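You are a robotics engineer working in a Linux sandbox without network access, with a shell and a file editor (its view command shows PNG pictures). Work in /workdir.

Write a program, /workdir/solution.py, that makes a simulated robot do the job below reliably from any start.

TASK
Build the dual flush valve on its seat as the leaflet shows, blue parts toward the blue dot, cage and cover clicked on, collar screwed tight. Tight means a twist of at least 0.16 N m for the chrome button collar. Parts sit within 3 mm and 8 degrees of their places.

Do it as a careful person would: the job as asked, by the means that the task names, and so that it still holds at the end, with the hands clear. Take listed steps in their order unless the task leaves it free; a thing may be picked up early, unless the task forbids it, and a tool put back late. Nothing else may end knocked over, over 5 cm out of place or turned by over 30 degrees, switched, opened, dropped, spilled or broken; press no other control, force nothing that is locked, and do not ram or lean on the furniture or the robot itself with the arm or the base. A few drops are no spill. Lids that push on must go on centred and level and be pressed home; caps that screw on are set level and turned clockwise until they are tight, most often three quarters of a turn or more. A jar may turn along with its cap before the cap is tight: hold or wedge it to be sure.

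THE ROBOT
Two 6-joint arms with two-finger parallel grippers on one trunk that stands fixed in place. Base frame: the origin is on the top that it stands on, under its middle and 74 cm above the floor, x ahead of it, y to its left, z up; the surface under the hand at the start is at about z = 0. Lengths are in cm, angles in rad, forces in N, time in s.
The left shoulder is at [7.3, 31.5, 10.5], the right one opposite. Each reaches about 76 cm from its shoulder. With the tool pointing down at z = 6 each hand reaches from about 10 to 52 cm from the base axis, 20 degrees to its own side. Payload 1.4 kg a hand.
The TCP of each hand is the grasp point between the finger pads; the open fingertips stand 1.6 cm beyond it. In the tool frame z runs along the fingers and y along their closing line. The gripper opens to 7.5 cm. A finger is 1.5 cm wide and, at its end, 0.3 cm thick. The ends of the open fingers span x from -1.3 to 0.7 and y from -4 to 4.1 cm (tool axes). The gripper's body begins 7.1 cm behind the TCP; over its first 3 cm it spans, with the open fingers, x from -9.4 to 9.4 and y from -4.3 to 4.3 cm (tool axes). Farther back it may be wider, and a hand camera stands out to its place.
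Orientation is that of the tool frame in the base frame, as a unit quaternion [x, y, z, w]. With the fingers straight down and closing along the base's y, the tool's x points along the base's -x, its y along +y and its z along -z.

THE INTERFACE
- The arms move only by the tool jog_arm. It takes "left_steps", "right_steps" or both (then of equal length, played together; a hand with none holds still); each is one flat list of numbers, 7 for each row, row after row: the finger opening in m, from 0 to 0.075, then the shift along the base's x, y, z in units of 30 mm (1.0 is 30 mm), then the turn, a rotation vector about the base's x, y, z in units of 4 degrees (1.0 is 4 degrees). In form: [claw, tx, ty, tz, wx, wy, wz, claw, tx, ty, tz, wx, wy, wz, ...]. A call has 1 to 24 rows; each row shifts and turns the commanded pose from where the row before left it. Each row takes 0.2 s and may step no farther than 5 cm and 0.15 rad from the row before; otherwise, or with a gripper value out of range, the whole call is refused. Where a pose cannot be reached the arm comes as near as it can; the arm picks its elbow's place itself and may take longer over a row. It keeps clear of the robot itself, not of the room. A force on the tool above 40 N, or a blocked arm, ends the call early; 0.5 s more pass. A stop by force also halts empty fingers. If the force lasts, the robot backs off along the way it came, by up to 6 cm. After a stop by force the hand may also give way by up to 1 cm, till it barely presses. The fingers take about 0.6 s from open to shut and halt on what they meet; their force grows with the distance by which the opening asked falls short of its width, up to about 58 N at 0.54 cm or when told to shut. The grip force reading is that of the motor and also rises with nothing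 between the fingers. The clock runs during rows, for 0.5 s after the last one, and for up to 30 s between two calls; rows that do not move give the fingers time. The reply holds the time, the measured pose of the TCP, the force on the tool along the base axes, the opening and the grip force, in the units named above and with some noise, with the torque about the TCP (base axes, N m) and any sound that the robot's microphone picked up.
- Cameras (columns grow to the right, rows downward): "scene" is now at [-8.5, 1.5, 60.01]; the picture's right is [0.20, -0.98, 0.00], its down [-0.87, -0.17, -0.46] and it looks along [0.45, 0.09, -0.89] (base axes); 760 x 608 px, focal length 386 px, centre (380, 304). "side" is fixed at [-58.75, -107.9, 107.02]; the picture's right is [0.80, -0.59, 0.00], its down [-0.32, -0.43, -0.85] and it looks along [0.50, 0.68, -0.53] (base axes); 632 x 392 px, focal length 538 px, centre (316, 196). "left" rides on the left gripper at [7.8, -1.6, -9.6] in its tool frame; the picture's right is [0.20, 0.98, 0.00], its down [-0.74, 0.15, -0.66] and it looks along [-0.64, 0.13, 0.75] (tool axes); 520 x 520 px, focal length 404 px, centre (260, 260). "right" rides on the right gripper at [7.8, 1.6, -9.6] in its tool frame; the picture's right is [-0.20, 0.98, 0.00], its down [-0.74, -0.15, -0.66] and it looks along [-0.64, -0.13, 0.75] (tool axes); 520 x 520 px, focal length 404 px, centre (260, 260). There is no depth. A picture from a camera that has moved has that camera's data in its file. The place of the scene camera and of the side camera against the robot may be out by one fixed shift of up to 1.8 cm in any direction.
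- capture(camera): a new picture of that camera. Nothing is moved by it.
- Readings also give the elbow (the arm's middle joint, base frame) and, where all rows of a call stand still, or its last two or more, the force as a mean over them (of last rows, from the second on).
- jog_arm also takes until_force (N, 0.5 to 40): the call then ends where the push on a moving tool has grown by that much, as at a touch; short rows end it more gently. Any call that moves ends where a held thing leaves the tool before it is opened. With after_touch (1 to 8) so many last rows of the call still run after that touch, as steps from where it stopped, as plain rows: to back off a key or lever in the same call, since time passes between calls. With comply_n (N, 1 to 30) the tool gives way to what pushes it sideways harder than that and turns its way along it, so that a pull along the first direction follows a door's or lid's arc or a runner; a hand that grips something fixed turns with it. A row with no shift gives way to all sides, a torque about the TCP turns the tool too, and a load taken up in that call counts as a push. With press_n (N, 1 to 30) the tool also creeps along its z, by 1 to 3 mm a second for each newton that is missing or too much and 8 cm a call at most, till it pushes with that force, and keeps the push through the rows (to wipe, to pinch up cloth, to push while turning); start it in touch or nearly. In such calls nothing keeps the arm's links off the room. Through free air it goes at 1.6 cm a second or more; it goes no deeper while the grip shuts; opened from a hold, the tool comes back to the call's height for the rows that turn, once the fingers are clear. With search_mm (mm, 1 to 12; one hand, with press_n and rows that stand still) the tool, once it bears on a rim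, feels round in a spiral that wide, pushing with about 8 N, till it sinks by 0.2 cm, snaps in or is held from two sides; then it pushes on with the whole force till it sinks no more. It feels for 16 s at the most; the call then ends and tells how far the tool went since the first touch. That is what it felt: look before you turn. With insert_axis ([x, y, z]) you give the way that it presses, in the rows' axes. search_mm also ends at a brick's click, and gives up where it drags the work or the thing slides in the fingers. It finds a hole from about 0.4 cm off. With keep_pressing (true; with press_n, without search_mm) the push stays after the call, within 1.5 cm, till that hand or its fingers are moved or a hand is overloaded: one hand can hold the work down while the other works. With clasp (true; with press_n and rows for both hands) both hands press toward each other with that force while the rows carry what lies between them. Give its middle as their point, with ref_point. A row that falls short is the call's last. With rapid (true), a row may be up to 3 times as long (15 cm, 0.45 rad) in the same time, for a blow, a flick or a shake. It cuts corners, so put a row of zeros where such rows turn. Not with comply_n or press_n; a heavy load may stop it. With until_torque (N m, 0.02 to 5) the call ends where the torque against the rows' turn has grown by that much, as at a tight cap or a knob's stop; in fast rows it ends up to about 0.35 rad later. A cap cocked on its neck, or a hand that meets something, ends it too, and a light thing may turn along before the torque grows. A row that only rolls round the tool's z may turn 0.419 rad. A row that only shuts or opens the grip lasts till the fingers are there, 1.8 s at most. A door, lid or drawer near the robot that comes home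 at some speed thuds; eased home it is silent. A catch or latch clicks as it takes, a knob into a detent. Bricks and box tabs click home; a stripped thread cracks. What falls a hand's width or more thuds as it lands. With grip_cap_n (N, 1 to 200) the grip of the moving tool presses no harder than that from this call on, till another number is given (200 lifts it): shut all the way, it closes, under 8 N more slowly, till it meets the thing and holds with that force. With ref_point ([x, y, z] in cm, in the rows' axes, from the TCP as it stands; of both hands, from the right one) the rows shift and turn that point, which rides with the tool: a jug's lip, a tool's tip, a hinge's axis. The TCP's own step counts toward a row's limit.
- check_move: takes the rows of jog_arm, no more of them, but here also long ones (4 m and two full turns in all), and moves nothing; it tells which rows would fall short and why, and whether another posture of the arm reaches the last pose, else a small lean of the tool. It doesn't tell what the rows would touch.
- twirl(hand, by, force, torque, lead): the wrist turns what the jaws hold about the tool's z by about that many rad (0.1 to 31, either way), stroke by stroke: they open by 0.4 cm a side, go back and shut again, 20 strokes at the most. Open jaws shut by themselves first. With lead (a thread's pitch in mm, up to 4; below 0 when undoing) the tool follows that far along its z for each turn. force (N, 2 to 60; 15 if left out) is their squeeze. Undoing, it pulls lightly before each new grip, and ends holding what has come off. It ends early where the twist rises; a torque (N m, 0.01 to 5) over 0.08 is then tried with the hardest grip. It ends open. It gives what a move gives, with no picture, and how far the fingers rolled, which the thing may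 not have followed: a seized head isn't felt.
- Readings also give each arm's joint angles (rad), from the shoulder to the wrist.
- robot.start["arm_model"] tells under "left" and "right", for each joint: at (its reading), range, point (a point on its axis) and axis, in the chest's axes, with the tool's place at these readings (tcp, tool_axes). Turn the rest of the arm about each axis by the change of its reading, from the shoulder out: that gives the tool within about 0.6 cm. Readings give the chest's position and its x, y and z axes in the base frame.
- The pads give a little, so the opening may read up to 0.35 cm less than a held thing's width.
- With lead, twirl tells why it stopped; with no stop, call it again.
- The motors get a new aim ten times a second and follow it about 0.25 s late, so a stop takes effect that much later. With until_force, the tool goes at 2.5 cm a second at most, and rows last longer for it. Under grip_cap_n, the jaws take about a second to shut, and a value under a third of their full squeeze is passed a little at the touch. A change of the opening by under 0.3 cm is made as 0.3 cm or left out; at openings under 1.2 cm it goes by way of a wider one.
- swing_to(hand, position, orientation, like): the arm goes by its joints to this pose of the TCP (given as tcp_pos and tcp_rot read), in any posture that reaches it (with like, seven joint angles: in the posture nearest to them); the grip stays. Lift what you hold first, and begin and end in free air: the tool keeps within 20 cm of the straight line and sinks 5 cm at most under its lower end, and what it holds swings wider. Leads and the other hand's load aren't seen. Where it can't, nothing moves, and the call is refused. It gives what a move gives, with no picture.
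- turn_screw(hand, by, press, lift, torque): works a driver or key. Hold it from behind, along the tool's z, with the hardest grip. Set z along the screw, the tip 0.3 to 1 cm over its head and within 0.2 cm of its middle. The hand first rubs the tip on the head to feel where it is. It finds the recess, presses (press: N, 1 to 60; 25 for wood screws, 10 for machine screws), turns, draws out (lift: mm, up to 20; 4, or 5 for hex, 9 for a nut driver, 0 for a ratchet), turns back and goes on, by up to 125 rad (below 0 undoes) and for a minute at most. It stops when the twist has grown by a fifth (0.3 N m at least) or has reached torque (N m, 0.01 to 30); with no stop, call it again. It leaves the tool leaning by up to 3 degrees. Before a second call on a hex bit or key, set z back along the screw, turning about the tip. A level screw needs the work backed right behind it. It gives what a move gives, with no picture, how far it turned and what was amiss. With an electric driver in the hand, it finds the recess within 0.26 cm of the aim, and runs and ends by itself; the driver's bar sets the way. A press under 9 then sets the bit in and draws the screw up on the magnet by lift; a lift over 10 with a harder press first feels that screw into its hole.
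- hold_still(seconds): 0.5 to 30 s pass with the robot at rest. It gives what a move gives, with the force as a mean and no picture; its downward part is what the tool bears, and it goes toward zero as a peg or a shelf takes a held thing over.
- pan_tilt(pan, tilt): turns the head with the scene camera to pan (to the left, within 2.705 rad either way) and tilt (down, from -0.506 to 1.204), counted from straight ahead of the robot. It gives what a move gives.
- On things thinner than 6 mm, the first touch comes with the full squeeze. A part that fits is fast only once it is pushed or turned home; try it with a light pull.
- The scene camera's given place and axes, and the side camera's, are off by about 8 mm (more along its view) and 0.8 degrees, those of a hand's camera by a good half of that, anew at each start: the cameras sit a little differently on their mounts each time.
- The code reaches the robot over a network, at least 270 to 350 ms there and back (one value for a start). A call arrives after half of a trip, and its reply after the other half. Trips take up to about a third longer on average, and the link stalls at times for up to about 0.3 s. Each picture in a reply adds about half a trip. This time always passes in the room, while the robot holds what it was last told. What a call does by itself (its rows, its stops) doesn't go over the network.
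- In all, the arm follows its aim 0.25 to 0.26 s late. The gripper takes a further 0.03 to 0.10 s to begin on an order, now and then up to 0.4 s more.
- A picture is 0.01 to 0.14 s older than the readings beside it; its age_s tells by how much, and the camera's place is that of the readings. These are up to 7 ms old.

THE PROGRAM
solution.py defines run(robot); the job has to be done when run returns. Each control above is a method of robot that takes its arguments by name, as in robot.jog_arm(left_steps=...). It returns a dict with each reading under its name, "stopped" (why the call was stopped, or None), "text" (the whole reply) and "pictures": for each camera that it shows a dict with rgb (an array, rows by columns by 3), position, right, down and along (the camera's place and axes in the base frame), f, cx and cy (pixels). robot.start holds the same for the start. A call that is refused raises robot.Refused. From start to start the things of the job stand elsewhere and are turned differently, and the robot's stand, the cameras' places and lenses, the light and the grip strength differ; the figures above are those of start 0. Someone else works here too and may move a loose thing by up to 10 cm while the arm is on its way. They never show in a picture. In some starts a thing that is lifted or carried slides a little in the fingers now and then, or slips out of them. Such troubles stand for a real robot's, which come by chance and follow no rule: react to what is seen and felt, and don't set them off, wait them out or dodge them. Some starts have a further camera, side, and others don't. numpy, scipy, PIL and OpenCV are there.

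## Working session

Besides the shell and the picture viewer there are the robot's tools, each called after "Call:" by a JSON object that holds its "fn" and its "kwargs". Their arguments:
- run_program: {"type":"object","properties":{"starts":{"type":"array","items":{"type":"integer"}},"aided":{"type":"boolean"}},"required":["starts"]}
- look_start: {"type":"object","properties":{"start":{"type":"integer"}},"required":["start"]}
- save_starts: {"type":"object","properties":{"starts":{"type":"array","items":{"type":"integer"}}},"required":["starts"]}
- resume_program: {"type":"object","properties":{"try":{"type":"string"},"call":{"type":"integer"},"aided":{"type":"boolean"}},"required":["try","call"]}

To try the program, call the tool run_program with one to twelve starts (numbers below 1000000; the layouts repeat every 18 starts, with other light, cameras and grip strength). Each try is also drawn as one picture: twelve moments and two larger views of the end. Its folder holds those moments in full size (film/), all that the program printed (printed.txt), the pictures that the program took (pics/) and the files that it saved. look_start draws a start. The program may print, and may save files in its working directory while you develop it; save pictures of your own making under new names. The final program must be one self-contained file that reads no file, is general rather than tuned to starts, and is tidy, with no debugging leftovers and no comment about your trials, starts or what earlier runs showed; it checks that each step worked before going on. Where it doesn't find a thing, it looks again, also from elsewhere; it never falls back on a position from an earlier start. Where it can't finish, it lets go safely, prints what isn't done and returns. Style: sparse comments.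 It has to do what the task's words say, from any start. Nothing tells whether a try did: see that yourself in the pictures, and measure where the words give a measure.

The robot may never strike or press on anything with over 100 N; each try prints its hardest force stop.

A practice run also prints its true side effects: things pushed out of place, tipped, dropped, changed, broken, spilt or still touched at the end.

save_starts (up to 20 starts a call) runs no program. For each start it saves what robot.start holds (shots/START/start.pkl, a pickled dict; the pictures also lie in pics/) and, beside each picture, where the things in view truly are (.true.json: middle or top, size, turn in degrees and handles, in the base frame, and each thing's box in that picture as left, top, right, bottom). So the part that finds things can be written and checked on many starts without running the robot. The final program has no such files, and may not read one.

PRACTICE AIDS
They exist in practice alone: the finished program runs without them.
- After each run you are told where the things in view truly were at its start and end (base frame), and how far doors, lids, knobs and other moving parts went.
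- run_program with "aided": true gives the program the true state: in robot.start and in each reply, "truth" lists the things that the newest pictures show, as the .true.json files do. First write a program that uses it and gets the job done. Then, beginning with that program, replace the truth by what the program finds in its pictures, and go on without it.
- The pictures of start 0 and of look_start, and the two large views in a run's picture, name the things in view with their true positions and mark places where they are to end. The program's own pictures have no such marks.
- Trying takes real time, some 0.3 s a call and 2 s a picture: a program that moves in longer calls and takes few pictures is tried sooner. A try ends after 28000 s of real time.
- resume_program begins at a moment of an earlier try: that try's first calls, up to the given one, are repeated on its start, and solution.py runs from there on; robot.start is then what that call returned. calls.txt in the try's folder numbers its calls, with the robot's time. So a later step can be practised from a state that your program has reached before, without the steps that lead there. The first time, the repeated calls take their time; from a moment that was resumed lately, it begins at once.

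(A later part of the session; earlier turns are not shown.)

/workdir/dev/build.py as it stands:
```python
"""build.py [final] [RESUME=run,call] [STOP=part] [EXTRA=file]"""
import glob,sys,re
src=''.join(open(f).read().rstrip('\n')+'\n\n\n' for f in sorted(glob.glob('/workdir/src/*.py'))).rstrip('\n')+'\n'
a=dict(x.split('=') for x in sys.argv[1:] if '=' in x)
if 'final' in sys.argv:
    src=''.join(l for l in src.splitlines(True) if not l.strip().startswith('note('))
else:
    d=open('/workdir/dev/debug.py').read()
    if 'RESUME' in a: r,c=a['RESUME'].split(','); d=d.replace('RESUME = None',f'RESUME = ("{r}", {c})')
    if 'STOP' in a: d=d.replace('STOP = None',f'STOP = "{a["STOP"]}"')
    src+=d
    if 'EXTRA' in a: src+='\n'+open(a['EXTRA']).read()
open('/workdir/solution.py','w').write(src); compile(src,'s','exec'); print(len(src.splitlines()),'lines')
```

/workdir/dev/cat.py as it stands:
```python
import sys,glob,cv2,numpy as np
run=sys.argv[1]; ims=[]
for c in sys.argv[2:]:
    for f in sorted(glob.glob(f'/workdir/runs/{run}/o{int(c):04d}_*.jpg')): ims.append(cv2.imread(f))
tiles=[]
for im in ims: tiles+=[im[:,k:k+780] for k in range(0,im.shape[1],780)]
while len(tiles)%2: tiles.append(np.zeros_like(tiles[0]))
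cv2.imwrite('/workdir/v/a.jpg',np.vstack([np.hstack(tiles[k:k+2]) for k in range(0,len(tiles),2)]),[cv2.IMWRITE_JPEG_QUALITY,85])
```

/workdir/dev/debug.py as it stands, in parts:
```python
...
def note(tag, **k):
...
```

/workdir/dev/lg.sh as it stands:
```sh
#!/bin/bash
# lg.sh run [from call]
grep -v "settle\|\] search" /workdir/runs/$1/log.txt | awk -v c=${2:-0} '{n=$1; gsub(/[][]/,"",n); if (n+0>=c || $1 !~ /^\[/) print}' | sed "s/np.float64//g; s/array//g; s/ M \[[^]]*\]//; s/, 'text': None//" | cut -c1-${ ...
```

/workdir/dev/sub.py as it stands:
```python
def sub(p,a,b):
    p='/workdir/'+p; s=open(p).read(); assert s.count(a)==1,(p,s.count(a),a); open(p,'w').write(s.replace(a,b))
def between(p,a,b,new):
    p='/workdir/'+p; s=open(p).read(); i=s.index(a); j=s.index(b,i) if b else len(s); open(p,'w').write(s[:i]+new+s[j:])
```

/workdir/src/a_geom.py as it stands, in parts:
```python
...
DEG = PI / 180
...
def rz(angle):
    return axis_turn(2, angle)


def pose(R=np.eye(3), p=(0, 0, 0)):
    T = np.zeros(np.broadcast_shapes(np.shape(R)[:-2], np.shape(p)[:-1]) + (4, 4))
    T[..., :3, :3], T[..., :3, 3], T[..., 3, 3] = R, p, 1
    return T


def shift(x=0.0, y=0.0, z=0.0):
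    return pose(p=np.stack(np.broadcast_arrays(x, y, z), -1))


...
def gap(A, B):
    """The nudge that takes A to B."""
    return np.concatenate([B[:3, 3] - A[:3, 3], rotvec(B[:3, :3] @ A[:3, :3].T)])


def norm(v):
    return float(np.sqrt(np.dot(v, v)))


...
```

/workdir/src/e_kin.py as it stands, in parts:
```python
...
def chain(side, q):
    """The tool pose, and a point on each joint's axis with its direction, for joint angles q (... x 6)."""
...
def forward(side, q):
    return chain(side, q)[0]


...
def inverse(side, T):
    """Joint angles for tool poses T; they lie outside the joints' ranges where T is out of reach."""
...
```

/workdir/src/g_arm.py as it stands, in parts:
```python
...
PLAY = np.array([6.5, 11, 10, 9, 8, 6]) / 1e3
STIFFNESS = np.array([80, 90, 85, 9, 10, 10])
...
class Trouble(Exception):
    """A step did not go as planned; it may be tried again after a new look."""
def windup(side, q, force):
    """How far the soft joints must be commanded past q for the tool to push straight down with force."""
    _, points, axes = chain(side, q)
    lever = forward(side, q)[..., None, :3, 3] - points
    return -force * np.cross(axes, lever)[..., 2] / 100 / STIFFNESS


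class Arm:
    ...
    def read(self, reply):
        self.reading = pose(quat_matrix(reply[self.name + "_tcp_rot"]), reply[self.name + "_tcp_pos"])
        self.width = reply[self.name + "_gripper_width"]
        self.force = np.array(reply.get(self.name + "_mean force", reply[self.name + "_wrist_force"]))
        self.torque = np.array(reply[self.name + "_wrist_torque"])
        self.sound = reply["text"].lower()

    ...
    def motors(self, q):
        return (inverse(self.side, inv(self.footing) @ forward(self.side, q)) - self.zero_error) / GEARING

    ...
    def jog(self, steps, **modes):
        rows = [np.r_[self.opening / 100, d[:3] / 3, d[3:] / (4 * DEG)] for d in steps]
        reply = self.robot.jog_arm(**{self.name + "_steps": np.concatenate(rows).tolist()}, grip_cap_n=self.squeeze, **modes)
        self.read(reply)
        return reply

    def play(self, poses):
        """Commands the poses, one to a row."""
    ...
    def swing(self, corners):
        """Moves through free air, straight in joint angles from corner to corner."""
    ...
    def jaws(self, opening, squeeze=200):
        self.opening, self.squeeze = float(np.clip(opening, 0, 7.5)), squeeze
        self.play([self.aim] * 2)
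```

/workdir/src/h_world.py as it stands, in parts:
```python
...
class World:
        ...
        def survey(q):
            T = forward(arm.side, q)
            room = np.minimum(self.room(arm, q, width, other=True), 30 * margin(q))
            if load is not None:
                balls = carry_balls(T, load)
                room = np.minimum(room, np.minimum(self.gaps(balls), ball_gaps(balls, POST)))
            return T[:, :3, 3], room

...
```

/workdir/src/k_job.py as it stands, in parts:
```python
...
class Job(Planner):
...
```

```bash
cd /workdir && dev/lg.sh 026_start0 0 200
```

```text
[407] range -75.0 59.99999999999999
[408]    REPLY None ['heard: pop']
[408] turn 15.0 lag [0.6 1.1 0.2mm 0.3 0.7 0.5deg] F [ 0.3 -1.1 -0.4] None
[409]    REPLY None ['heard: snap']
[409] turn 30.0 lag [0.6 0.6 0.1mm 0.6 0.6 0.2deg] F [-3.7 -2.  -3.1] None
[410] turn 45.0 lag [0.6 0.3 -0.2mm 0.4 0.3 -0.1deg] F [-2.7 -0.8 -2.3] None
[411]    REPLY None ['heard: pop, pop']
[411] turn 60.0 lag [1.1 1.2 -0.0mm -0.1 1.0 0.1deg] F [-1.8 -0.2  0.1] None
[412] turn 75.0 lag [0.7 1.6 -0.4mm 0.2 1.1 0.7deg] F [-1.5  0.8  0.6] None
[414] held collar own 0.55/211 0.59/94 base 0.52/137 0.52/67 grip [0.1 0.3 0.1mm -0.7 0.2 0.4deg] local [0.7 3.5 -0.5mm -1.0 -0.2 0.4deg]
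[414]   hover collar [-0.2 -0.1 5.6mm 0.1 0.9 0.0deg]
[416]    REPLY None ['heard: snap']
[418]   back {} [1.2 -1.5 1.5mm 0.4 0.0 -0.1deg] F [-1.   1.8 -1.9] w 6.77 
[420] turn 90.0 lag [-0.6 2.4 1.6mm 0.1 0.0 0.9deg] F [ 0.2 -0.7  2.9] None
[421] turn 105.0 lag [-0.3 2.2 1.3mm 0.2 0.1 0.8deg] F [ 1.1 -1.8  3.2] None
[422] turn 120.0 lag [0.1 2.1 1.0mm 0.0 -0.1 0.5deg] F [ 0.7 -1.3  2.2] None
[423] turn 135.0 lag [0.3 2.3 1.0mm -0.1 -0.1 0.4deg] F [ 0.4 -1.   2.7] None
[424] turn 150.0 lag [1.7 0.9 1.1mm 0.3 0.2 0.5deg] F [-1.7  0.7  0.8] None
[425] turn 165.0 lag [1.2 1.5 0.8mm -0.1 -0.1 0.4deg] F [-3.7  0.3  0.7] None
[426] turn 180.0 lag [1.1 1.7 0.5mm -0.4 -0.1 0.2deg] F [-1.4 -0.3  2.1] None
[427] turn 195.0 lag [2.0 1.2 0.7mm -0.3 0.1 0.5deg] F [ 0.  -0.6  3.2] None
[428] turn 210.0 lag [1.4 1.2 0.6mm -0.5 0.1 0.4deg] F [-2.9 -0.6  1.8] None
[430] held collar own 0.56/204 0.59/94 base 0.51/131 0.53/68 grip [-0.4 -0.8 -0.9mm -0.4 -0.7 0.3deg] local [1.4 2.1 0.5mm -0.6 0.1 0.2deg]
[430]   hover collar [-0.2 -0.1 5.1mm -0.3 0.8 0.0deg]
[434]   back {} [0.4 -0.2 -0.4mm 0.1 0.2 -0.4deg] F [-1.2  1.8 -1.3] w 6.77 
[436] turn 225.0 lag [0.5 2.0 -0.4mm -0.2 0.2 0.9deg] F [ 0.4 -0.9  3.3] None
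[437] turn 240.0 lag [0.4 2.6 -0.8mm -0.3 0.1 0.5deg] F [ 0.4 -2.8  4.3] None
[438] turn 255.0 lag [0.6 1.9 -0.7mm -0.4 0.0 0.5deg] F [ 0.5 -2.4  3.5] None
[439] turn 270.0 lag [0.6 2.1 -0.7mm -0.3 -0.0 0.5deg] F [-0.3 -0.4  1.2] None
[440] turn 285.0 lag [1.7 0.9 -1.1mm -0.0 0.3 0.3deg] F [-3.2 -0.8  0.5] None
[441] turn 300.0 lag [1.2 1.5 -1.1mm -0.4 -0.1 0.3deg] F [-3.6 -1.3  1.4] None
[442] turn 315.0 lag [1.7 0.8 -1.0mm -0.3 0.2 0.4deg] F [-1.4  0.2  0.9] None
[443] turn 330.0 lag [1.4 0.4 -1.0mm -0.3 0.1 0.7deg] F [-1.2 -0.9  1.3] None
[444] turn 345.0 lag [0.7 0.5 -1.3mm -0.2 0.2 0.4deg] F [-1.3 -0.9  3.8] None
[446] held collar own 0.56/198 0.56/92 base 0.50/128 0.49/65 grip [-0.3 -0.4 0.5mm -0.3 -0.7 0.2deg] local [1.0 2.7 0.5mm -0.6 -0.1 0.1deg]
[446]   hover collar [-0.4 -0.4 4.2mm -0.5 0.8 -0.0deg]
[450]   back {} [0.2 -0.5 -1.6mm -0.1 -0.0 0.0deg] F [-0.4  1.9 -1.3] w 6.75 
[452] turn 360.0 lag [0.2 2.3 -1.6mm -0.4 -0.2 1.0deg] F [ 0.9 -2.5  3.4] None
[453] turn 375.0 lag [0.2 1.7 -1.9mm -0.3 0.1 1.1deg] F [ 1.8 -1.1  1.7] None
[454] turn 390.0 lag [0.3 1.8 -2.1mm -0.4 -0.1 0.9deg] F [ 1.  -1.3  3.5] None
[455] turn 405.0 lag [0.0 1.6 -1.9mm -0.4 -0.1 0.7deg] F [0.3 0.  0.3] None
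[456] turn 420.0 lag [0.7 0.6 -2.1mm -0.3 0.2 0.9deg] F [ 0.3 -1.8  3.5] None
[457] turn 435.0 lag [0.9 0.6 -2.4mm -0.1 0.3 0.6deg] F [-1.9  0.3  0.5] None
[458] turn 450.0 lag [0.9 0.6 -2.6mm -0.3 0.1 0.6deg] F [-1.9  0.1  1.4] None
[459] turn 465.0 lag [0.5 0.6 -2.6mm -0.4 0.0 0.7deg] F [-1.8 -1.1  1.5] None
[460] turn 480.0 lag [-0.1 0.7 -2.8mm -0.3 0.3 0.6deg] F [-1.9 -1.6  0. ] None
[462] held collar own 0.54/208 0.58/93 base 0.51/124 0.50/65 grip [0.9 -1.0 0.6mm -0.6 -0.5 0.4deg] local [0.3 2.9 0.3mm -0.7 -0.1 0.1deg]
[462]   hover collar [-0.3 -0.1 3.5mm -0.4 0.4 -0.0deg]
[466]   back {} [-0.3 -0.4 -1.3mm 0.2 -0.0 -0.0deg] F [-0.4  2.  -1.3] w 6.78 
[468] turn 495.0 lag [-1.4 3.0 -2.0mm -0.3 0.1 0.8deg] F [ 0.4 -0.6  0.5] None
[469] turn 510.0 lag [-0.3 2.4 -2.2mm 0.0 0.2 0.7deg] F [ 2.  -2.8  3.1] None
[470] turn 525.0 lag [-0.7 2.6 -2.4mm -0.2 -0.2 0.8deg] F [ 2.2 -2.   3.6] None
[471] turn 540.0 lag [-0.1 2.8 -2.0mm -0.2 -0.2 0.6deg] F [-0.5  1.2 -0.6] None
[472] turn 555.0 lag [0.9 1.9 -2.5mm 0.1 0.2 0.5deg] F [-0.1 -1.2  1.3] None
[473] turn 570.0 lag [1.6 1.5 -2.5mm 0.1 0.2 0.4deg] F [-2.1 -0.2  1. ] None
[474] turn 585.0 lag [1.7 1.5 -2.8mm 0.0 0.1 0.4deg] F [-3.3 -0.7  0.8] None
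[475] turn 600.0 lag [1.3 1.1 -2.7mm -0.2 -0.1 0.3deg] F [-1.7 -0.2  0.7] None
[476] turn 615.0 lag [0.9 0.6 -2.9mm -0.1 -0.0 0.6deg] F [-2.9  0.8  1.2] None
[478] held collar own 0.55/205 0.58/93 base 0.50/124 0.53/63 grip [1.1 -0.1 1.7mm -0.1 -0.7 0.1deg] local [1.1 2.2 0.7mm -0.6 0.1 0.2deg]
[478]   hover collar [-0.2 -0.2 2.7mm -0.4 0.7 -0.0deg]
[482]   back {} [-1.8 -1.2 -1.2mm -0.1 -0.2 -0.1deg] F [-0.7  3.  -1.3] w 6.75 
[484] turn 630.0 lag [-1.8 1.8 -1.5mm -0.4 0.1 0.7deg] F [-0.1 -1.4  4.8] None
[485] turn 645.0 lag [-1.5 2.5 -1.2mm -0.6 0.2 0.3deg] F [ 0.5 -2.7  5.6] None
[486] turn 660.0 lag [-1.4 2.3 -1.7mm -0.2 0.2 0.5deg] F [ 0.3 -1.8  4.4] None
[487] turn 675.0 lag [-1.2 2.4 -1.8mm -0.1 0.4 0.6deg] F [ 0.3 -1.5  1.3] None
[488] turn 690.0 lag [-0.3 2.6 -1.9mm -0.0 0.6 0.6deg] F [-2.6  0.5  0.5] None
[489] turn 705.0 lag [-0.2 2.3 -2.1mm 0.1 0.2 0.8deg] F [-2.   0.8  2.8] None
[490] turn 720.0 lag [0.3 2.7 -2.0mm -0.0 0.2 0.4deg] F [-0.8 -0.9  1.7] None
[491] turn 735.0 lag [0.7 2.0 -2.3mm 0.3 0.0 0.5deg] F [-1.8  0.   1.6] None
[492] turn 750.0 lag [0.6 2.5 -2.3mm 0.0 0.1 0.5deg] F [-1.9 -0.5  2.3] None
[494] held collar own 0.55/203 0.59/95 base 0.51/125 0.57/64 grip [1.6 -0.6 2.1mm -0.2 -0.9 0.2deg] local [0.6 2.4 0.4mm -0.6 -0.1 0.1deg]
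[494]   hover collar [-0.3 -0.0 2.0mm -0.5 0.5 -0.0deg]
[498]   back {} [-0.2 -0.6 -2.6mm -0.3 0.1 0.1deg] F [-0.7  1.2 -0.7] w 6.77 
[500] turn 765.0 lag [-1.3 2.8 -2.8mm -0.3 0.1 0.9deg] F [ 1.  -1.1  2.4] None
[501] turn 780.0 lag [-0.7 2.8 -2.9mm -0.4 -0.0 0.7deg] F [-0.6 -0.9  1.3] None
[502] turn 795.0 lag [0.3 2.7 -2.8mm -0.2 0.3 0.4deg] F [ 1.9 -1.9  2.7] None
[503] turn 810.0 lag [0.4 2.8 -2.9mm -0.2 0.3 0.7deg] F [-0.6 -2.9  2.1] None
[504] turn 825.0 lag [0.7 2.5 -3.2mm -0.2 0.2 0.3deg] F [-2.4 -1.   2.1] None
[505] turn 840.0 lag [0.9 1.5 -3.3mm 0.2 0.2 0.6deg] F [-2.5  0.1  0.8] None
[506] turn 855.0 lag [1.4 1.3 -3.4mm 0.0 0.2 0.7deg] F [-2.4 -0.8  1.5] None
[507] turn 870.0 lag [1.5 1.1 -2.9mm -0.2 0.1 0.6deg] F [ 0.5 -1.6  2.5] None
[508] turn 885.0 lag [0.8 1.1 -3.5mm -0.2 0.3 0.3deg] F [-3.3 -1.1  1.5] None
[510] held collar own 0.55/204 0.57/93 base 0.47/108 0.55/59 grip [2.1 -0.1 2.6mm -0.2 -0.7 0.1deg] local [1.0 2.7 0.6mm -0.7 0.3 0.1deg]
[510]   hover collar [-0.2 0.0 1.2mm -0.5 0.5 -0.0deg]
[514]   back {} [0.1 -0.1 -3.1mm -0.3 0.1 -0.2deg] F [-1.   2.1 -1. ] w 6.77 
[516] turn 900.0 lag [-0.1 1.9 -3.6mm -0.3 0.1 1.2deg] F [ 1.1 -1.   2.3] None
[517] turn 915.0 lag [0.3 2.0 -3.8mm -0.5 0.4 1.0deg] F [ 1.7 -2.2  2.5] None
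[518] turn 930.0 lag [-0.0 1.9 -4.0mm -0.3 0.3 1.0deg] F [1.2 0.2 0.8] None
[519] turn 945.0 lag [0.0 2.5 -3.7mm -0.5 0.3 0.5deg] F [ 0.4 -2.2  1.1] None
[520] turn 960.0 lag [0.8 1.3 -4.1mm 0.1 0.5 0.7deg] F [-0.7 -1.  -0.1] None
[521] turn 975.0 lag [0.9 0.9 -4.4mm 0.2 0.4 0.7deg] F [-1.8 -2.   0.9] None
[522] turn 990.0 lag [1.7 1.0 -4.3mm 0.0 0.6 0.8deg] F [-1.6 -0.9  1.1] None
[523] turn 1005.0 lag [1.3 0.8 -4.0mm -0.1 0.4 0.8deg] F [-1.8 -0.5  1.1] None
[524] turn 1020.0 lag [0.7 1.2 -4.1mm -0.2 0.4 0.6deg] F [-1.7 -1.2  0.4] None
[526] held collar own 0.53/210 0.54/92 base 0.48/111 0.54/59 grip [2.0 -0.8 3.3mm -0.5 -0.9 0.3deg] local [1.2 3.4 0.9mm -0.8 0.2 0.1deg]
[526]   hover collar [-0.3 -0.2 0.4mm -0.7 0.5 -0.0deg]
[530]   back {} [-1.6 -0.5 -1.7mm -0.2 -0.1 0.1deg] F [-0.9  0.8 -2.4] w 6.82 
[532] turn 1035.0 lag [-0.7 2.6 -1.9mm -0.2 0.4 0.8deg] F [ 0.3 -1.9  2.9] None
[533] turn 1050.0 lag [-0.7 2.6 -2.4mm -0.2 0.4 0.8deg] F [ 1.3 -2.   2.5] None
[534] turn 1065.0 lag [-0.2 3.0 -2.2mm -0.3 0.4 1.0deg] F [ 1.1 -2.3  2.8] None
[535] turn 1080.0 lag [-0.1 2.9 -2.3mm -0.4 0.4 1.1deg] F [ 0.1 -0.3  2. ] None
[536]    REPLY stopped in row 7 (left hand): the torque grew by the amount asked; the commanded pose is now the measured one ['stopped in row 7 (left hand): the torque grew by the amount asked; the co
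[536] turn 1095.0 lag [0.7 1.9 -2.0mm -0.2 0.5 8.2deg] F [-1.4  0.  -0.4] stopped in row 7 (left hand): the torque grew by the amount asked; the commanded pose is now the measured one
[538] held collar own 0.54/218 0.57/75 base 0.68/144 0.53/52 grip [2.3 0.3 4.2mm -0.2 -0.8 0.1deg] local [2.1 2.8 1.3mm -0.8 0.2 -0.0deg]
[538]   hover collar [-0.1 -0.2 0.0mm -0.1 -0.0 -0.0deg]
[538] end 299s
```

```bash
cd /workdir && grep "turn " runs/026_start0/log.txt | sed 's/lag.*deg\]//' | cut -c1-100 | awk 'NR<=16 || NR>=66'; cat runs/026_start0/printed.txt | tail -5
```

```text
[408] turn 15.0  F [ 0.3 -1.1 -0.4] M [-0.05 -0.09  0.02] None
[409] turn 30.0  F [-3.7 -2.  -3.1] M [ 0.26 -0.49  0.04] None
[410] turn 45.0  F [-2.7 -0.8 -2.3] M [ 0.13 -0.35  0.03] None
[411] turn 60.0  F [-1.8 -0.2  0.1] M [ 0.1  -0.64  0.04] None
[412] turn 75.0  F [-1.5  0.8  0.6] M [-0.05 -0.06  0.05] None
[420] turn 90.0  F [ 0.2 -0.7  2.9] M [ 0.11 -0.06  0.09] None
[421] turn 105.0  F [ 1.1 -1.8  3.2] M [ 0.05 -0.13  0.11] None
[422] turn 120.0  F [ 0.7 -1.3  2.2] M [-0.04 -0.09  0.06] None
[423] turn 135.0  F [ 0.4 -1.   2.7] M [-0.05 -0.11  0.06] None
[424] turn 150.0  F [-1.7  0.7  0.8] M [-0.02 -0.21  0.1 ] None
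[425] turn 165.0  F [-3.7  0.3  0.7] M [-0.02 -0.13  0.07] None
[426] turn 180.0  F [-1.4 -0.3  2.1] M [ 0.03 -0.18  0.06] None
[427] turn 195.0  F [ 0.  -0.6  3.2] M [ 0.   -0.08  0.03] None
[428] turn 210.0  F [-2.9 -0.6  1.8] M [-0.02 -0.15  0.04] None
[436] turn 225.0  F [ 0.4 -0.9  3.3] M [-0.01 -0.12  0.05] None
[437] turn 240.0  F [ 0.4 -2.8  4.3] M [ 0.09 -0.05  0.06] None
[522] turn 990.0  F [-1.6 -0.9  1.1] M [-0.01 -0.08  0.09] None
[523] turn 1005.0  F [-1.8 -0.5  1.1] M [ 0.01 -0.06  0.06] None
[524] turn 1020.0  F [-1.7 -1.2  0.4] M [ 0.08 -0.02  0.05] None
[532] turn 1035.0  F [ 0.3 -1.9  2.9] M [ 0.07 -0.08  0.08] None
[533] turn 1050.0  F [ 1.3 -2.   2.5] M [ 0.07 -0.04  0.05] None
[534] turn 1065.0  F [ 1.1 -2.3  2.8] M [ 0.12 -0.02  0.07] None
[535] turn 1080.0  F [ 0.1 -0.3  2. ] M [ 0.12 -0.06  0.1 ] None
[536] turn 1095.0  F [-1.4  0.  -0.4] M [ 0.05 -0.07  0.01] stopped in row 7 (left hand): the torque
```

```bash
cd /workdir && python3 dev/cat.py 026_start0 414 538
```

```text
(no output)
```

View /workdir/v/a.jpg

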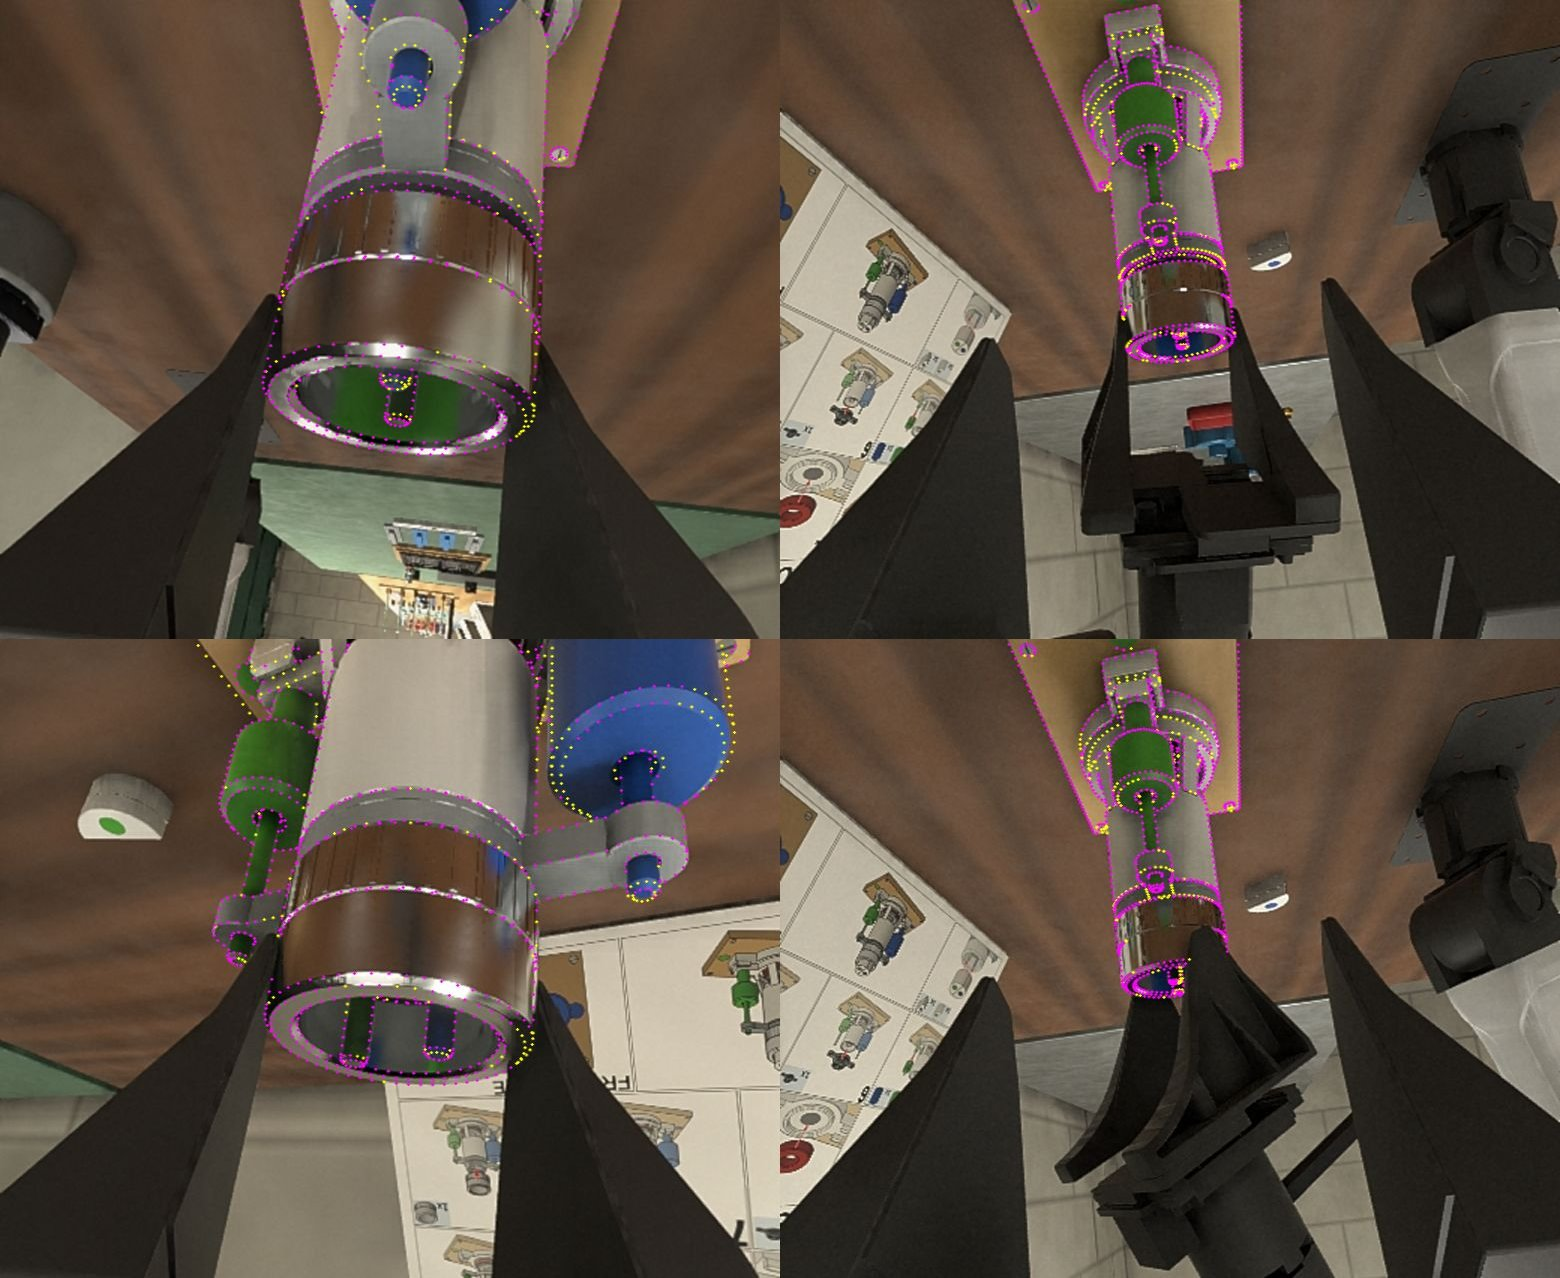

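```bash
cd /workdir && cat > /tmp/e1.py <<'EOF'
exec(open('/workdir/dev/sub.py').read())
between('src/g_arm.py','def windup(','class Arm:','''def windup(side, q, force, twist=0.0):
    """How far the soft joints must be commanded past q for the tool to push down with force and twist clockwise."""
    T, points, axes = chain(side, q)
    lever = T[..., None, :3, 3] - points
    return -(force * np.cross(axes, lever)[..., 2] / 100 + twist * axes[..., 2]) / STIFFNESS


''')
between('src/g_arm.py','    def play(self','    def swing(self','''    def play(self, poses, **until):
        """Commands the poses, one to a row; tells whether the stop that was asked for came."""
        steps, at = [], self.aim
        for T in poses:
            d = gap(at, T)
            n = int(max(norm(d[:3]) / 4.8, norm(d[3:]) / 0.145)) + 1
            steps, at = steps + [d / n] * n, T
        for k in range(0, len(steps), 24):
            reply = self.jog(steps[k:k + 24], **until)
            if reply["stopped"] or "out of reach" in reply["text"]:
                self.aim, self.target = self.reading, self.q
                if "amount asked" in reply["text"]:
                    return True
                raise Trouble(f"the {self.name} arm stopped short ({reply['stopped'] or 'out of reach'})")
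        self.aim = at
        return False

    def follow(self, path, free=False, force=0.0, **until):
        """Runs through joint angles, each joint led by its friction; in free air the lag that is left is learnt."""
        path = np.asarray(path)
        lead = PLAY * np.clip(np.diff(np.vstack([self.target, path]), axis=0) / 3e-4, -1, 1)
        commands = self.motors(path) + lead + windup(self.side, path, force)
        if self.play(forward(self.side, np.vstack([commands, commands[-1]])), **until):
            return True
        self.target = path[-1]
        if free:
            miss, travel = self.q - path[-1], path[-1] - path[max(len(path) - 5, 0)]
            share = 1.0 if np.abs(miss).max() > 0.03 else 0.45 * (travel * lead[-1] > 0.009 * PLAY)
            self.aim = forward(self.side, commands[-1] + share * miss)
        return False

''')
between('src/g_arm.py','    def press(self','    def jaws(self','''    def touch(self):
        """Leans on what the tool bears on till the robot stops and lets its joints go slack; tells whether it did."""
        felt = self.play(shift(z=-0.12 * np.arange(1, 7)) @ self.aim, until_force=0.8)
        self.target = self.q
        return felt

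    def press(self, force, twist=0.0):
        """Pushes straight down and twists clockwise about this hard where the tool stands; 0 ends the push."""
        start = inverse(self.side, self.aim)
        wound = windup(self.side, self.target, force, twist)
        end = self.motors(self.target) + wound + PLAY * np.clip(wound / PLAY, -1, 1)
        path = np.linspace(start, end, int(np.abs(end - start).max() / 0.02) + 2)[1:]
        self.play(forward(self.side, np.vstack([path, end, end])))

''')
EOF
python3 /tmp/e1.py; cat > /tmp/x1.py <<'EOF'
def real_run(robot):
    job = Job(robot); job.survey()
    arm, part = job.arms[0], job.parts[8]
    note("start", arm=arm)
    felt = arm.touch(); note("touch", arm=arm, felt=felt)
    arm.press(12); note("press", arm=arm, miss=gap(arm.aimed, arm.T))
    for k in range(4):
        T = arm.T; centre = (T @ arm.grip)[:3, 3]
        arm.target = arm.q
        path = inverse(arm.side, shift(*centre) @ pose(rz(-np.arange(1, 11) * 1.5 * DEG)) @ shift(*-centre) @ T)
        st = arm.follow(path, force=12, until_torque=0.15)
        note("turn", arm=arm, st=st, miss=gap(arm.aimed, arm.T))
    arm.target = arm.q
    arm.press(0); note("eased", arm=arm, miss=gap(arm.aimed, arm.T))
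    def wrench(F):
        T, points, axes = chain(arm.side, arm.target)
        w = (np.cross(axes, T[:3, 3] - points) @ F) / 100 / STIFFNESS
        end = arm.motors(arm.target) + w + PLAY * np.clip(w / PLAY, -1, 1)
        start = inverse(arm.side, arm.aim)
        arm.play(forward(arm.side, np.vstack([np.linspace(start, end, 4)[1:], end, end])))
        note("wrench", arm=arm, F=np.array(F), miss=gap(arm.aimed, arm.T))
        return "pop" in arm.sound
    for d in ([1, 0, 0], [0, 1, 0], [0, 0, 1]):
        for f in (1, 2, 3, 4, 5, 6, 8, 10, 12, 15, 18, 22):
            if wrench(f * np.array(d, float)) or (f >= 8 and d[2] == 0):
                break
        wrench(np.zeros(3))
        for f in (10, 20, 28):
            wrench(np.array([0, 0, -f]))
        wrench(np.zeros(3))
EOF
python3 dev/build.py RESUME=025_start0,407 EXTRA=/tmp/x1.py
```

```text
2007 lines
```

Call:
{"fn": "resume_program", "kwargs": {"try": "025_start0", "call": 407}}

```text
start 0: the program ran to its end; ended at 861 s after 1 calls; force stops 0; side effects: valve collar is still touched; picture: runs/027_start0/film.png
truly, at the start (base frame, cm): red valve washer middle [21.2, 47.9, 0.5], turned -165.0 degrees; grey lift tube middle [39.7, 27.7, 3.9], turned 123.0 degrees; blue float middle [15.9, 6.0, 2.1], turned -40.0 degrees; green float middle [14.7, 19.5, 1.3], turned 11.0 degrees; blue push rod middle [22.3, -4.6, 2.5], turned -90.0 degrees; blue dotted button middle [20.5, 39.5, 1.1], turned 121.0 degrees; green push rod middle [22.3, -8.8, 2.5], turned -90.0 degrees; green dotted button middle [31.3, -0.9, 1.1], turned 161.0 degrees; valve cage middle [47.7, -20.1, 3.1], turned -129.0 degrees; grey valve cover middle [38.1, 49.5, 1.2], turned -151.0 degrees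; chrome button collar middle [3.4, 10.0, 1.7], turned 144.0 degrees
truly, at the end (base frame, cm): red valve washer middle [28.3, 16.7, 2.9], turned 122.0 degrees; grey lift tube middle [28.3, 16.7, 6.7], turned 94.0 degrees; blue float middle [28.3, 21.8, 7.5], turned -51.0 degrees; green float middle [28.3, 11.8, 6.7], turned -61.0 degrees; blue push rod middle [28.3, 17.8, 14.0], turned -76.0 degrees; blue dotted button middle [20.5, 39.5, 1.1], turned 121.0 degrees; green push rod middle [28.3, 15.8, 14.0], turned -75.0 degrees; green dotted button middle [31.3, -0.9, 1.1], turned 161.0 degrees; valve cage middle [28.3, 16.8, 7.6], turned -90.0 degrees; grey valve cover middle [28.3, 16.8, 12.4], turned 90.0 degrees; chrome button collar middle [28.3, 16.8, 14.4], turned -110.0 degrees; valve leaflet middle [57.9, 24.6, 13.3], turned -89.0 degrees
<run_path>.Trouble: the left arm stopped short (stopped in row 3 (left hand): the force on the tool changed by as much as was asked; the commanded pose now lies on the row's line, as far along as the tool got)
```

```bash
cd /workdir && grep -v REPLY runs/027_start0/log.txt | sed 's/array//' | cut -c1-200
```

```text
[407]   start {}  F [-0.71  0.37 -3.57] M [-0.04 -0.02  0.03] w 5.57 
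[408] Traceback (most recent call last):
  File "solution.py", line 1968, in run
    real_run(Spy(robot))
  File "solution.py", line 1982, in real_run
    felt = arm.touch(); note("touch", arm=arm, felt=felt)
  File "solution.py", line 1137, in touch
    felt = self.play(shift(z=-0.12 * np.arange(1, 7)) @ self.aim, until_force=0.8)
  File "solution.py", line 1056, in play
    raise Trouble(f"the {self.name} arm stopped short ({reply['stopped'] or 'out of reach'})")
<run_path>.Trouble: the left arm stopped short (stopped in row 3 (left hand): the force on the tool changed by as much as was asked; the commanded pose now lies on the row's line, as far along as the 
[408] end 3s
```

```bash
cd /workdir && wc -l src/*.py && cat src/g_arm.py
```

```text
  113 src/a_geom.py
  158 src/b_shape.py
  165 src/c_parts.py
  237 src/d_fit.py
  109 src/e_kin.py
  183 src/f_find.py
  182 src/g_arm.py
  135 src/h_world.py
  252 src/i_look.py
  158 src/j_plan.py
  124 src/k_job.py
 1816 total
# ---------------------------------------------------------------- moving an arm

# The joints' friction, as half their dead band in rad, and their stiffness in N m / rad.
PLAY = np.array([6.5, 11, 10, 9, 8, 6]) / 1e3
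STIFFNESS = np.array([80, 90, 85, 9, 10, 10])
GEARING = np.array([1, 1, 1.009, 1, 1, 1])


class Trouble(Exception):
    """A step did not go as planned; it may be tried again after a new look."""


def windup(side, q, force, twist=0.0):
    """How far the soft joints must be commanded past q for the tool to push down with force and twist clockwise."""
    T, points, axes = chain(side, q)
    lever = T[..., None, :3, 3] - points
    return -(force * np.cross(axes, lever)[..., 2] / 100 + twist * axes[..., 2]) / STIFFNESS


class Arm:
    """One arm. Its poses and joint angles are the true ones, as far as the calibration tells them."""

    def __init__(self, robot, name):
        self.robot, self.name, self.side = robot, name, SIDE[name]
        self.zero_error, self.footing = 1.7 * (1 - GEARING), np.eye(4)
        self.read(robot.start)
        self.aim, self.target, self.opening = self.reading, self.q, min(self.width, 7.5)
        self.given_mount = inv(self.reading) @ View(robot.start["pictures"][name]).T
        self.mount = self.given_mount
        self.held = self.grip = None
        self.squeeze = 200

    def read(self, reply):
        self.reading = pose(quat_matrix(reply[self.name + "_tcp_rot"]), reply[self.name + "_tcp_pos"])
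        self.width = reply[self.name + "_gripper_width"]
        self.force = np.array(reply.get(self.name + "_mean force", reply[self.name + "_wrist_force"]))
        self.torque = np.array(reply[self.name + "_wrist_torque"])
        self.sound = reply["text"].lower()

    def true_pose(self, motors):
        return self.footing @ forward(self.side, motors * GEARING + self.zero_error)

    def motors(self, q):
        return (inverse(self.side, inv(self.footing) @ forward(self.side, q)) - self.zero_error) / GEARING

    @property
    def q(self):
        return inverse(self.side, self.T)

    @property
    def T(self):
        return self.true_pose(inverse(self.side, self.reading))

    @property
    def aimed(self):
        return forward(self.side, self.target)

    def fingers(self):
        return Body(jaws_shape(round(self.width, 1)), self.T)

    def picture(self):
        view = View(self.robot.capture(camera=self.name)["pictures"][self.name], self.T @ self.mount)
        view.arm, view.joints = self, inverse(self.side, self.reading)
        view.screens = [(self.fingers().shape, inv(self.mount))]
        view.size[1] *= 0.82
        return view

    def jog(self, steps, **modes):
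        rows = [np.r_[self.opening / 100, d[:3] / 3, d[3:] / (4 * DEG)] for d in steps]
        reply = self.robot.jog_arm(**{self.name + "_steps": np.concatenate(rows).tolist()}, grip_cap_n=self.squeeze, **modes)
        self.read(reply)
        return reply

    def play(self, poses, **until):
        """Commands the poses, one to a row; tells whether the stop that was asked for came."""
        steps, at = [], self.aim
        for T in poses:
            d = gap(at, T)
            n = int(max(norm(d[:3]) / 4.8, norm(d[3:]) / 0.145)) + 1
            steps, at = steps + [d / n] * n, T
        for k in range(0, len(steps), 24):
            reply = self.jog(steps[k:k + 24], **until)
            if reply["stopped"] or "out of reach" in reply["text"]:
                self.aim, self.target = self.reading, self.q
                if "amount asked" in reply["text"]:
                    return True
                raise Trouble(f"the {self.name} arm stopped short ({reply['stopped'] or 'out of reach'})")
        self.aim = at
        return False

    def follow(self, path, free=False, force=0.0, **until):
        """Runs through joint angles, each joint led by its friction; in free air the lag that is left is learnt."""
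        path = np.asarray(path)
        lead = PLAY * np.clip(np.diff(np.vstack([self.target, path]), axis=0) / 3e-4, -1, 1)
        commands = self.motors(path) + lead + windup(self.side, path, force)
        if self.play(forward(self.side, np.vstack([commands, commands[-1]])), **until):
            return True
        self.target = path[-1]
        if free:
            miss, travel = self.q - path[-1], path[-1] - path[max(len(path) - 5, 0)]
            share = 1.0 if np.abs(miss).max() > 0.03 else 0.45 * (travel * lead[-1] > 0.009 * PLAY)
            self.aim = forward(self.side, commands[-1] + share * miss)
        return False

    def swing(self, corners):
        """Moves through free air, straight in joint angles from corner to corner."""
        path = []
        for a, b in zip([self.target] + list(corners), corners):
            T = forward(self.side, np.linspace(a, b, 9))
            moves = np.array([gap(A, B) for A, B in zip(T, T[1:])])
            length, turn = np.linalg.norm(moves.reshape(-1, 2, 3), axis=2).sum(0)
            t = np.linspace(0, 1, int(max(length / 3, turn / 0.1, np.abs(b - a).max() / 0.1)) + 3)[1:, None]
            path += list(a + (b - a) * (t - 0.6 * np.sin(2 * PI * t) / (2 * PI)))
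        self.follow(path, free=True)

    def slide(self, T, pace=1.0, free=False):
        """Moves the tool straight to T, by pace at each row."""
        d = gap(self.aimed, T)
        n = int(max(norm(d[:3]), 20 * norm(d[3:])) / pace) + 1
        path = inverse(self.side, np.array([nudge(self.aimed, d * t) for t in np.linspace(0, 1, n + 1)[1:]]))
        if margin(path).min() < min(0.04, margin(self.target)):
            raise Trouble(f"the {self.name} arm cannot reach that far")
        self.follow(path, free)

    def reach(self, T):
        """Runs the open fingers in to T along their own direction, once more if they end too deep or too shallow."""
        self.slide(T @ shift(z=-2.5), 1.5, free=True)
        for _ in range(3):
            self.slide(T @ shift(z=-1.0), 0.6, free=True)
            self.slide(T, 0.35, free=True)
            miss = gap(T, self.T)[:3] @ T[:3, :3]
            note("reach", arm=self, miss=gap(T, self.T))
            if norm(miss / (0.3, 0.4, 0.15)) < 1:
                break
        return norm(miss) < 0.5

    def settle(self, T, within):
        """Brings the held part to T precisely, every joint arriving the way that it will turn when the tool goes down."""
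        tool = T @ inv(self.grip)
        q = inverse(self.side, tool)
        if margin(q) < 0.04:
            raise Trouble(f"the {self.name} arm cannot reach that far")
        down = inverse(self.side, shift(z=-0.6) @ tool) - q
        run_up = np.where(down < -1e-6, -1, 1) * np.clip(np.abs(down), 0.012, 0.03)
        for attempt in range(12):
            self.follow([q - run_up, q - run_up, q - run_up / 2, q - run_up / 6, q], free=True)
            note("settle", arm=self, q=((self.q - q) * 1e3).round(1), run_up=(run_up * 1e3).round(), miss=gap(T, self.T @ self.grip))
            if self.held.misses_by(self.T @ self.grip, T) < within * (0.85 + 0.04 * attempt):
                break

    def sink(self, depth, down=-UP, force=3, **modes):
        """Lets the tool creep down by depth, or till it bears on something with force; gives how far it went."""
        start, gone = self.reading, 0.0
        while gone < depth - 0.2:
            rows = int(np.clip((depth - gone) / 0.31 + 0.9, 2, 24))
            reply = self.jog(np.zeros((rows, 6)), press_n=force, insert_axis=list(down), **modes)
            before, gone = gone, gap(start, self.reading)[:3] @ down
            note("sink", arm=self, rows=rows, gone=round(float(gone), 2), miss=gap(start, self.reading), text=reply["stopped"])
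            if modes or gone - before < 0.2 * (rows - 1.3):
                break
        self.target = self.q
        wound = forward(self.side, self.target + windup(self.side, self.target, np.clip(self.force[2] - 1.3, 0, 8)))
        self.aim = pose(p=gap(start, self.reading)[:3] + UP * gap(self.aimed, wound)[2]) @ self.aim
        return gone

    def touch(self):
        """Leans on what the tool bears on till the robot stops and lets its joints go slack; tells whether it did."""
        felt = self.play(shift(z=-0.12 * np.arange(1, 7)) @ self.aim, until_force=0.8)
        self.target = self.q
        return felt

    def press(self, force, twist=0.0):
        """Pushes straight down and twists clockwise about this hard where the tool stands; 0 ends the push."""
        start = inverse(self.side, self.aim)
        wound = windup(self.side, self.target, force, twist)
        end = self.motors(self.target) + wound + PLAY * np.clip(wound / PLAY, -1, 1)
        path = np.linspace(start, end, int(np.abs(end - start).max() / 0.02) + 2)[1:]
        self.play(forward(self.side, np.vstack([path, end, end])))

    def jaws(self, opening, squeeze=200):
        self.opening, self.squeeze = float(np.clip(opening, 0, 7.5)), squeeze
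        self.play([self.aim] * 2)
```

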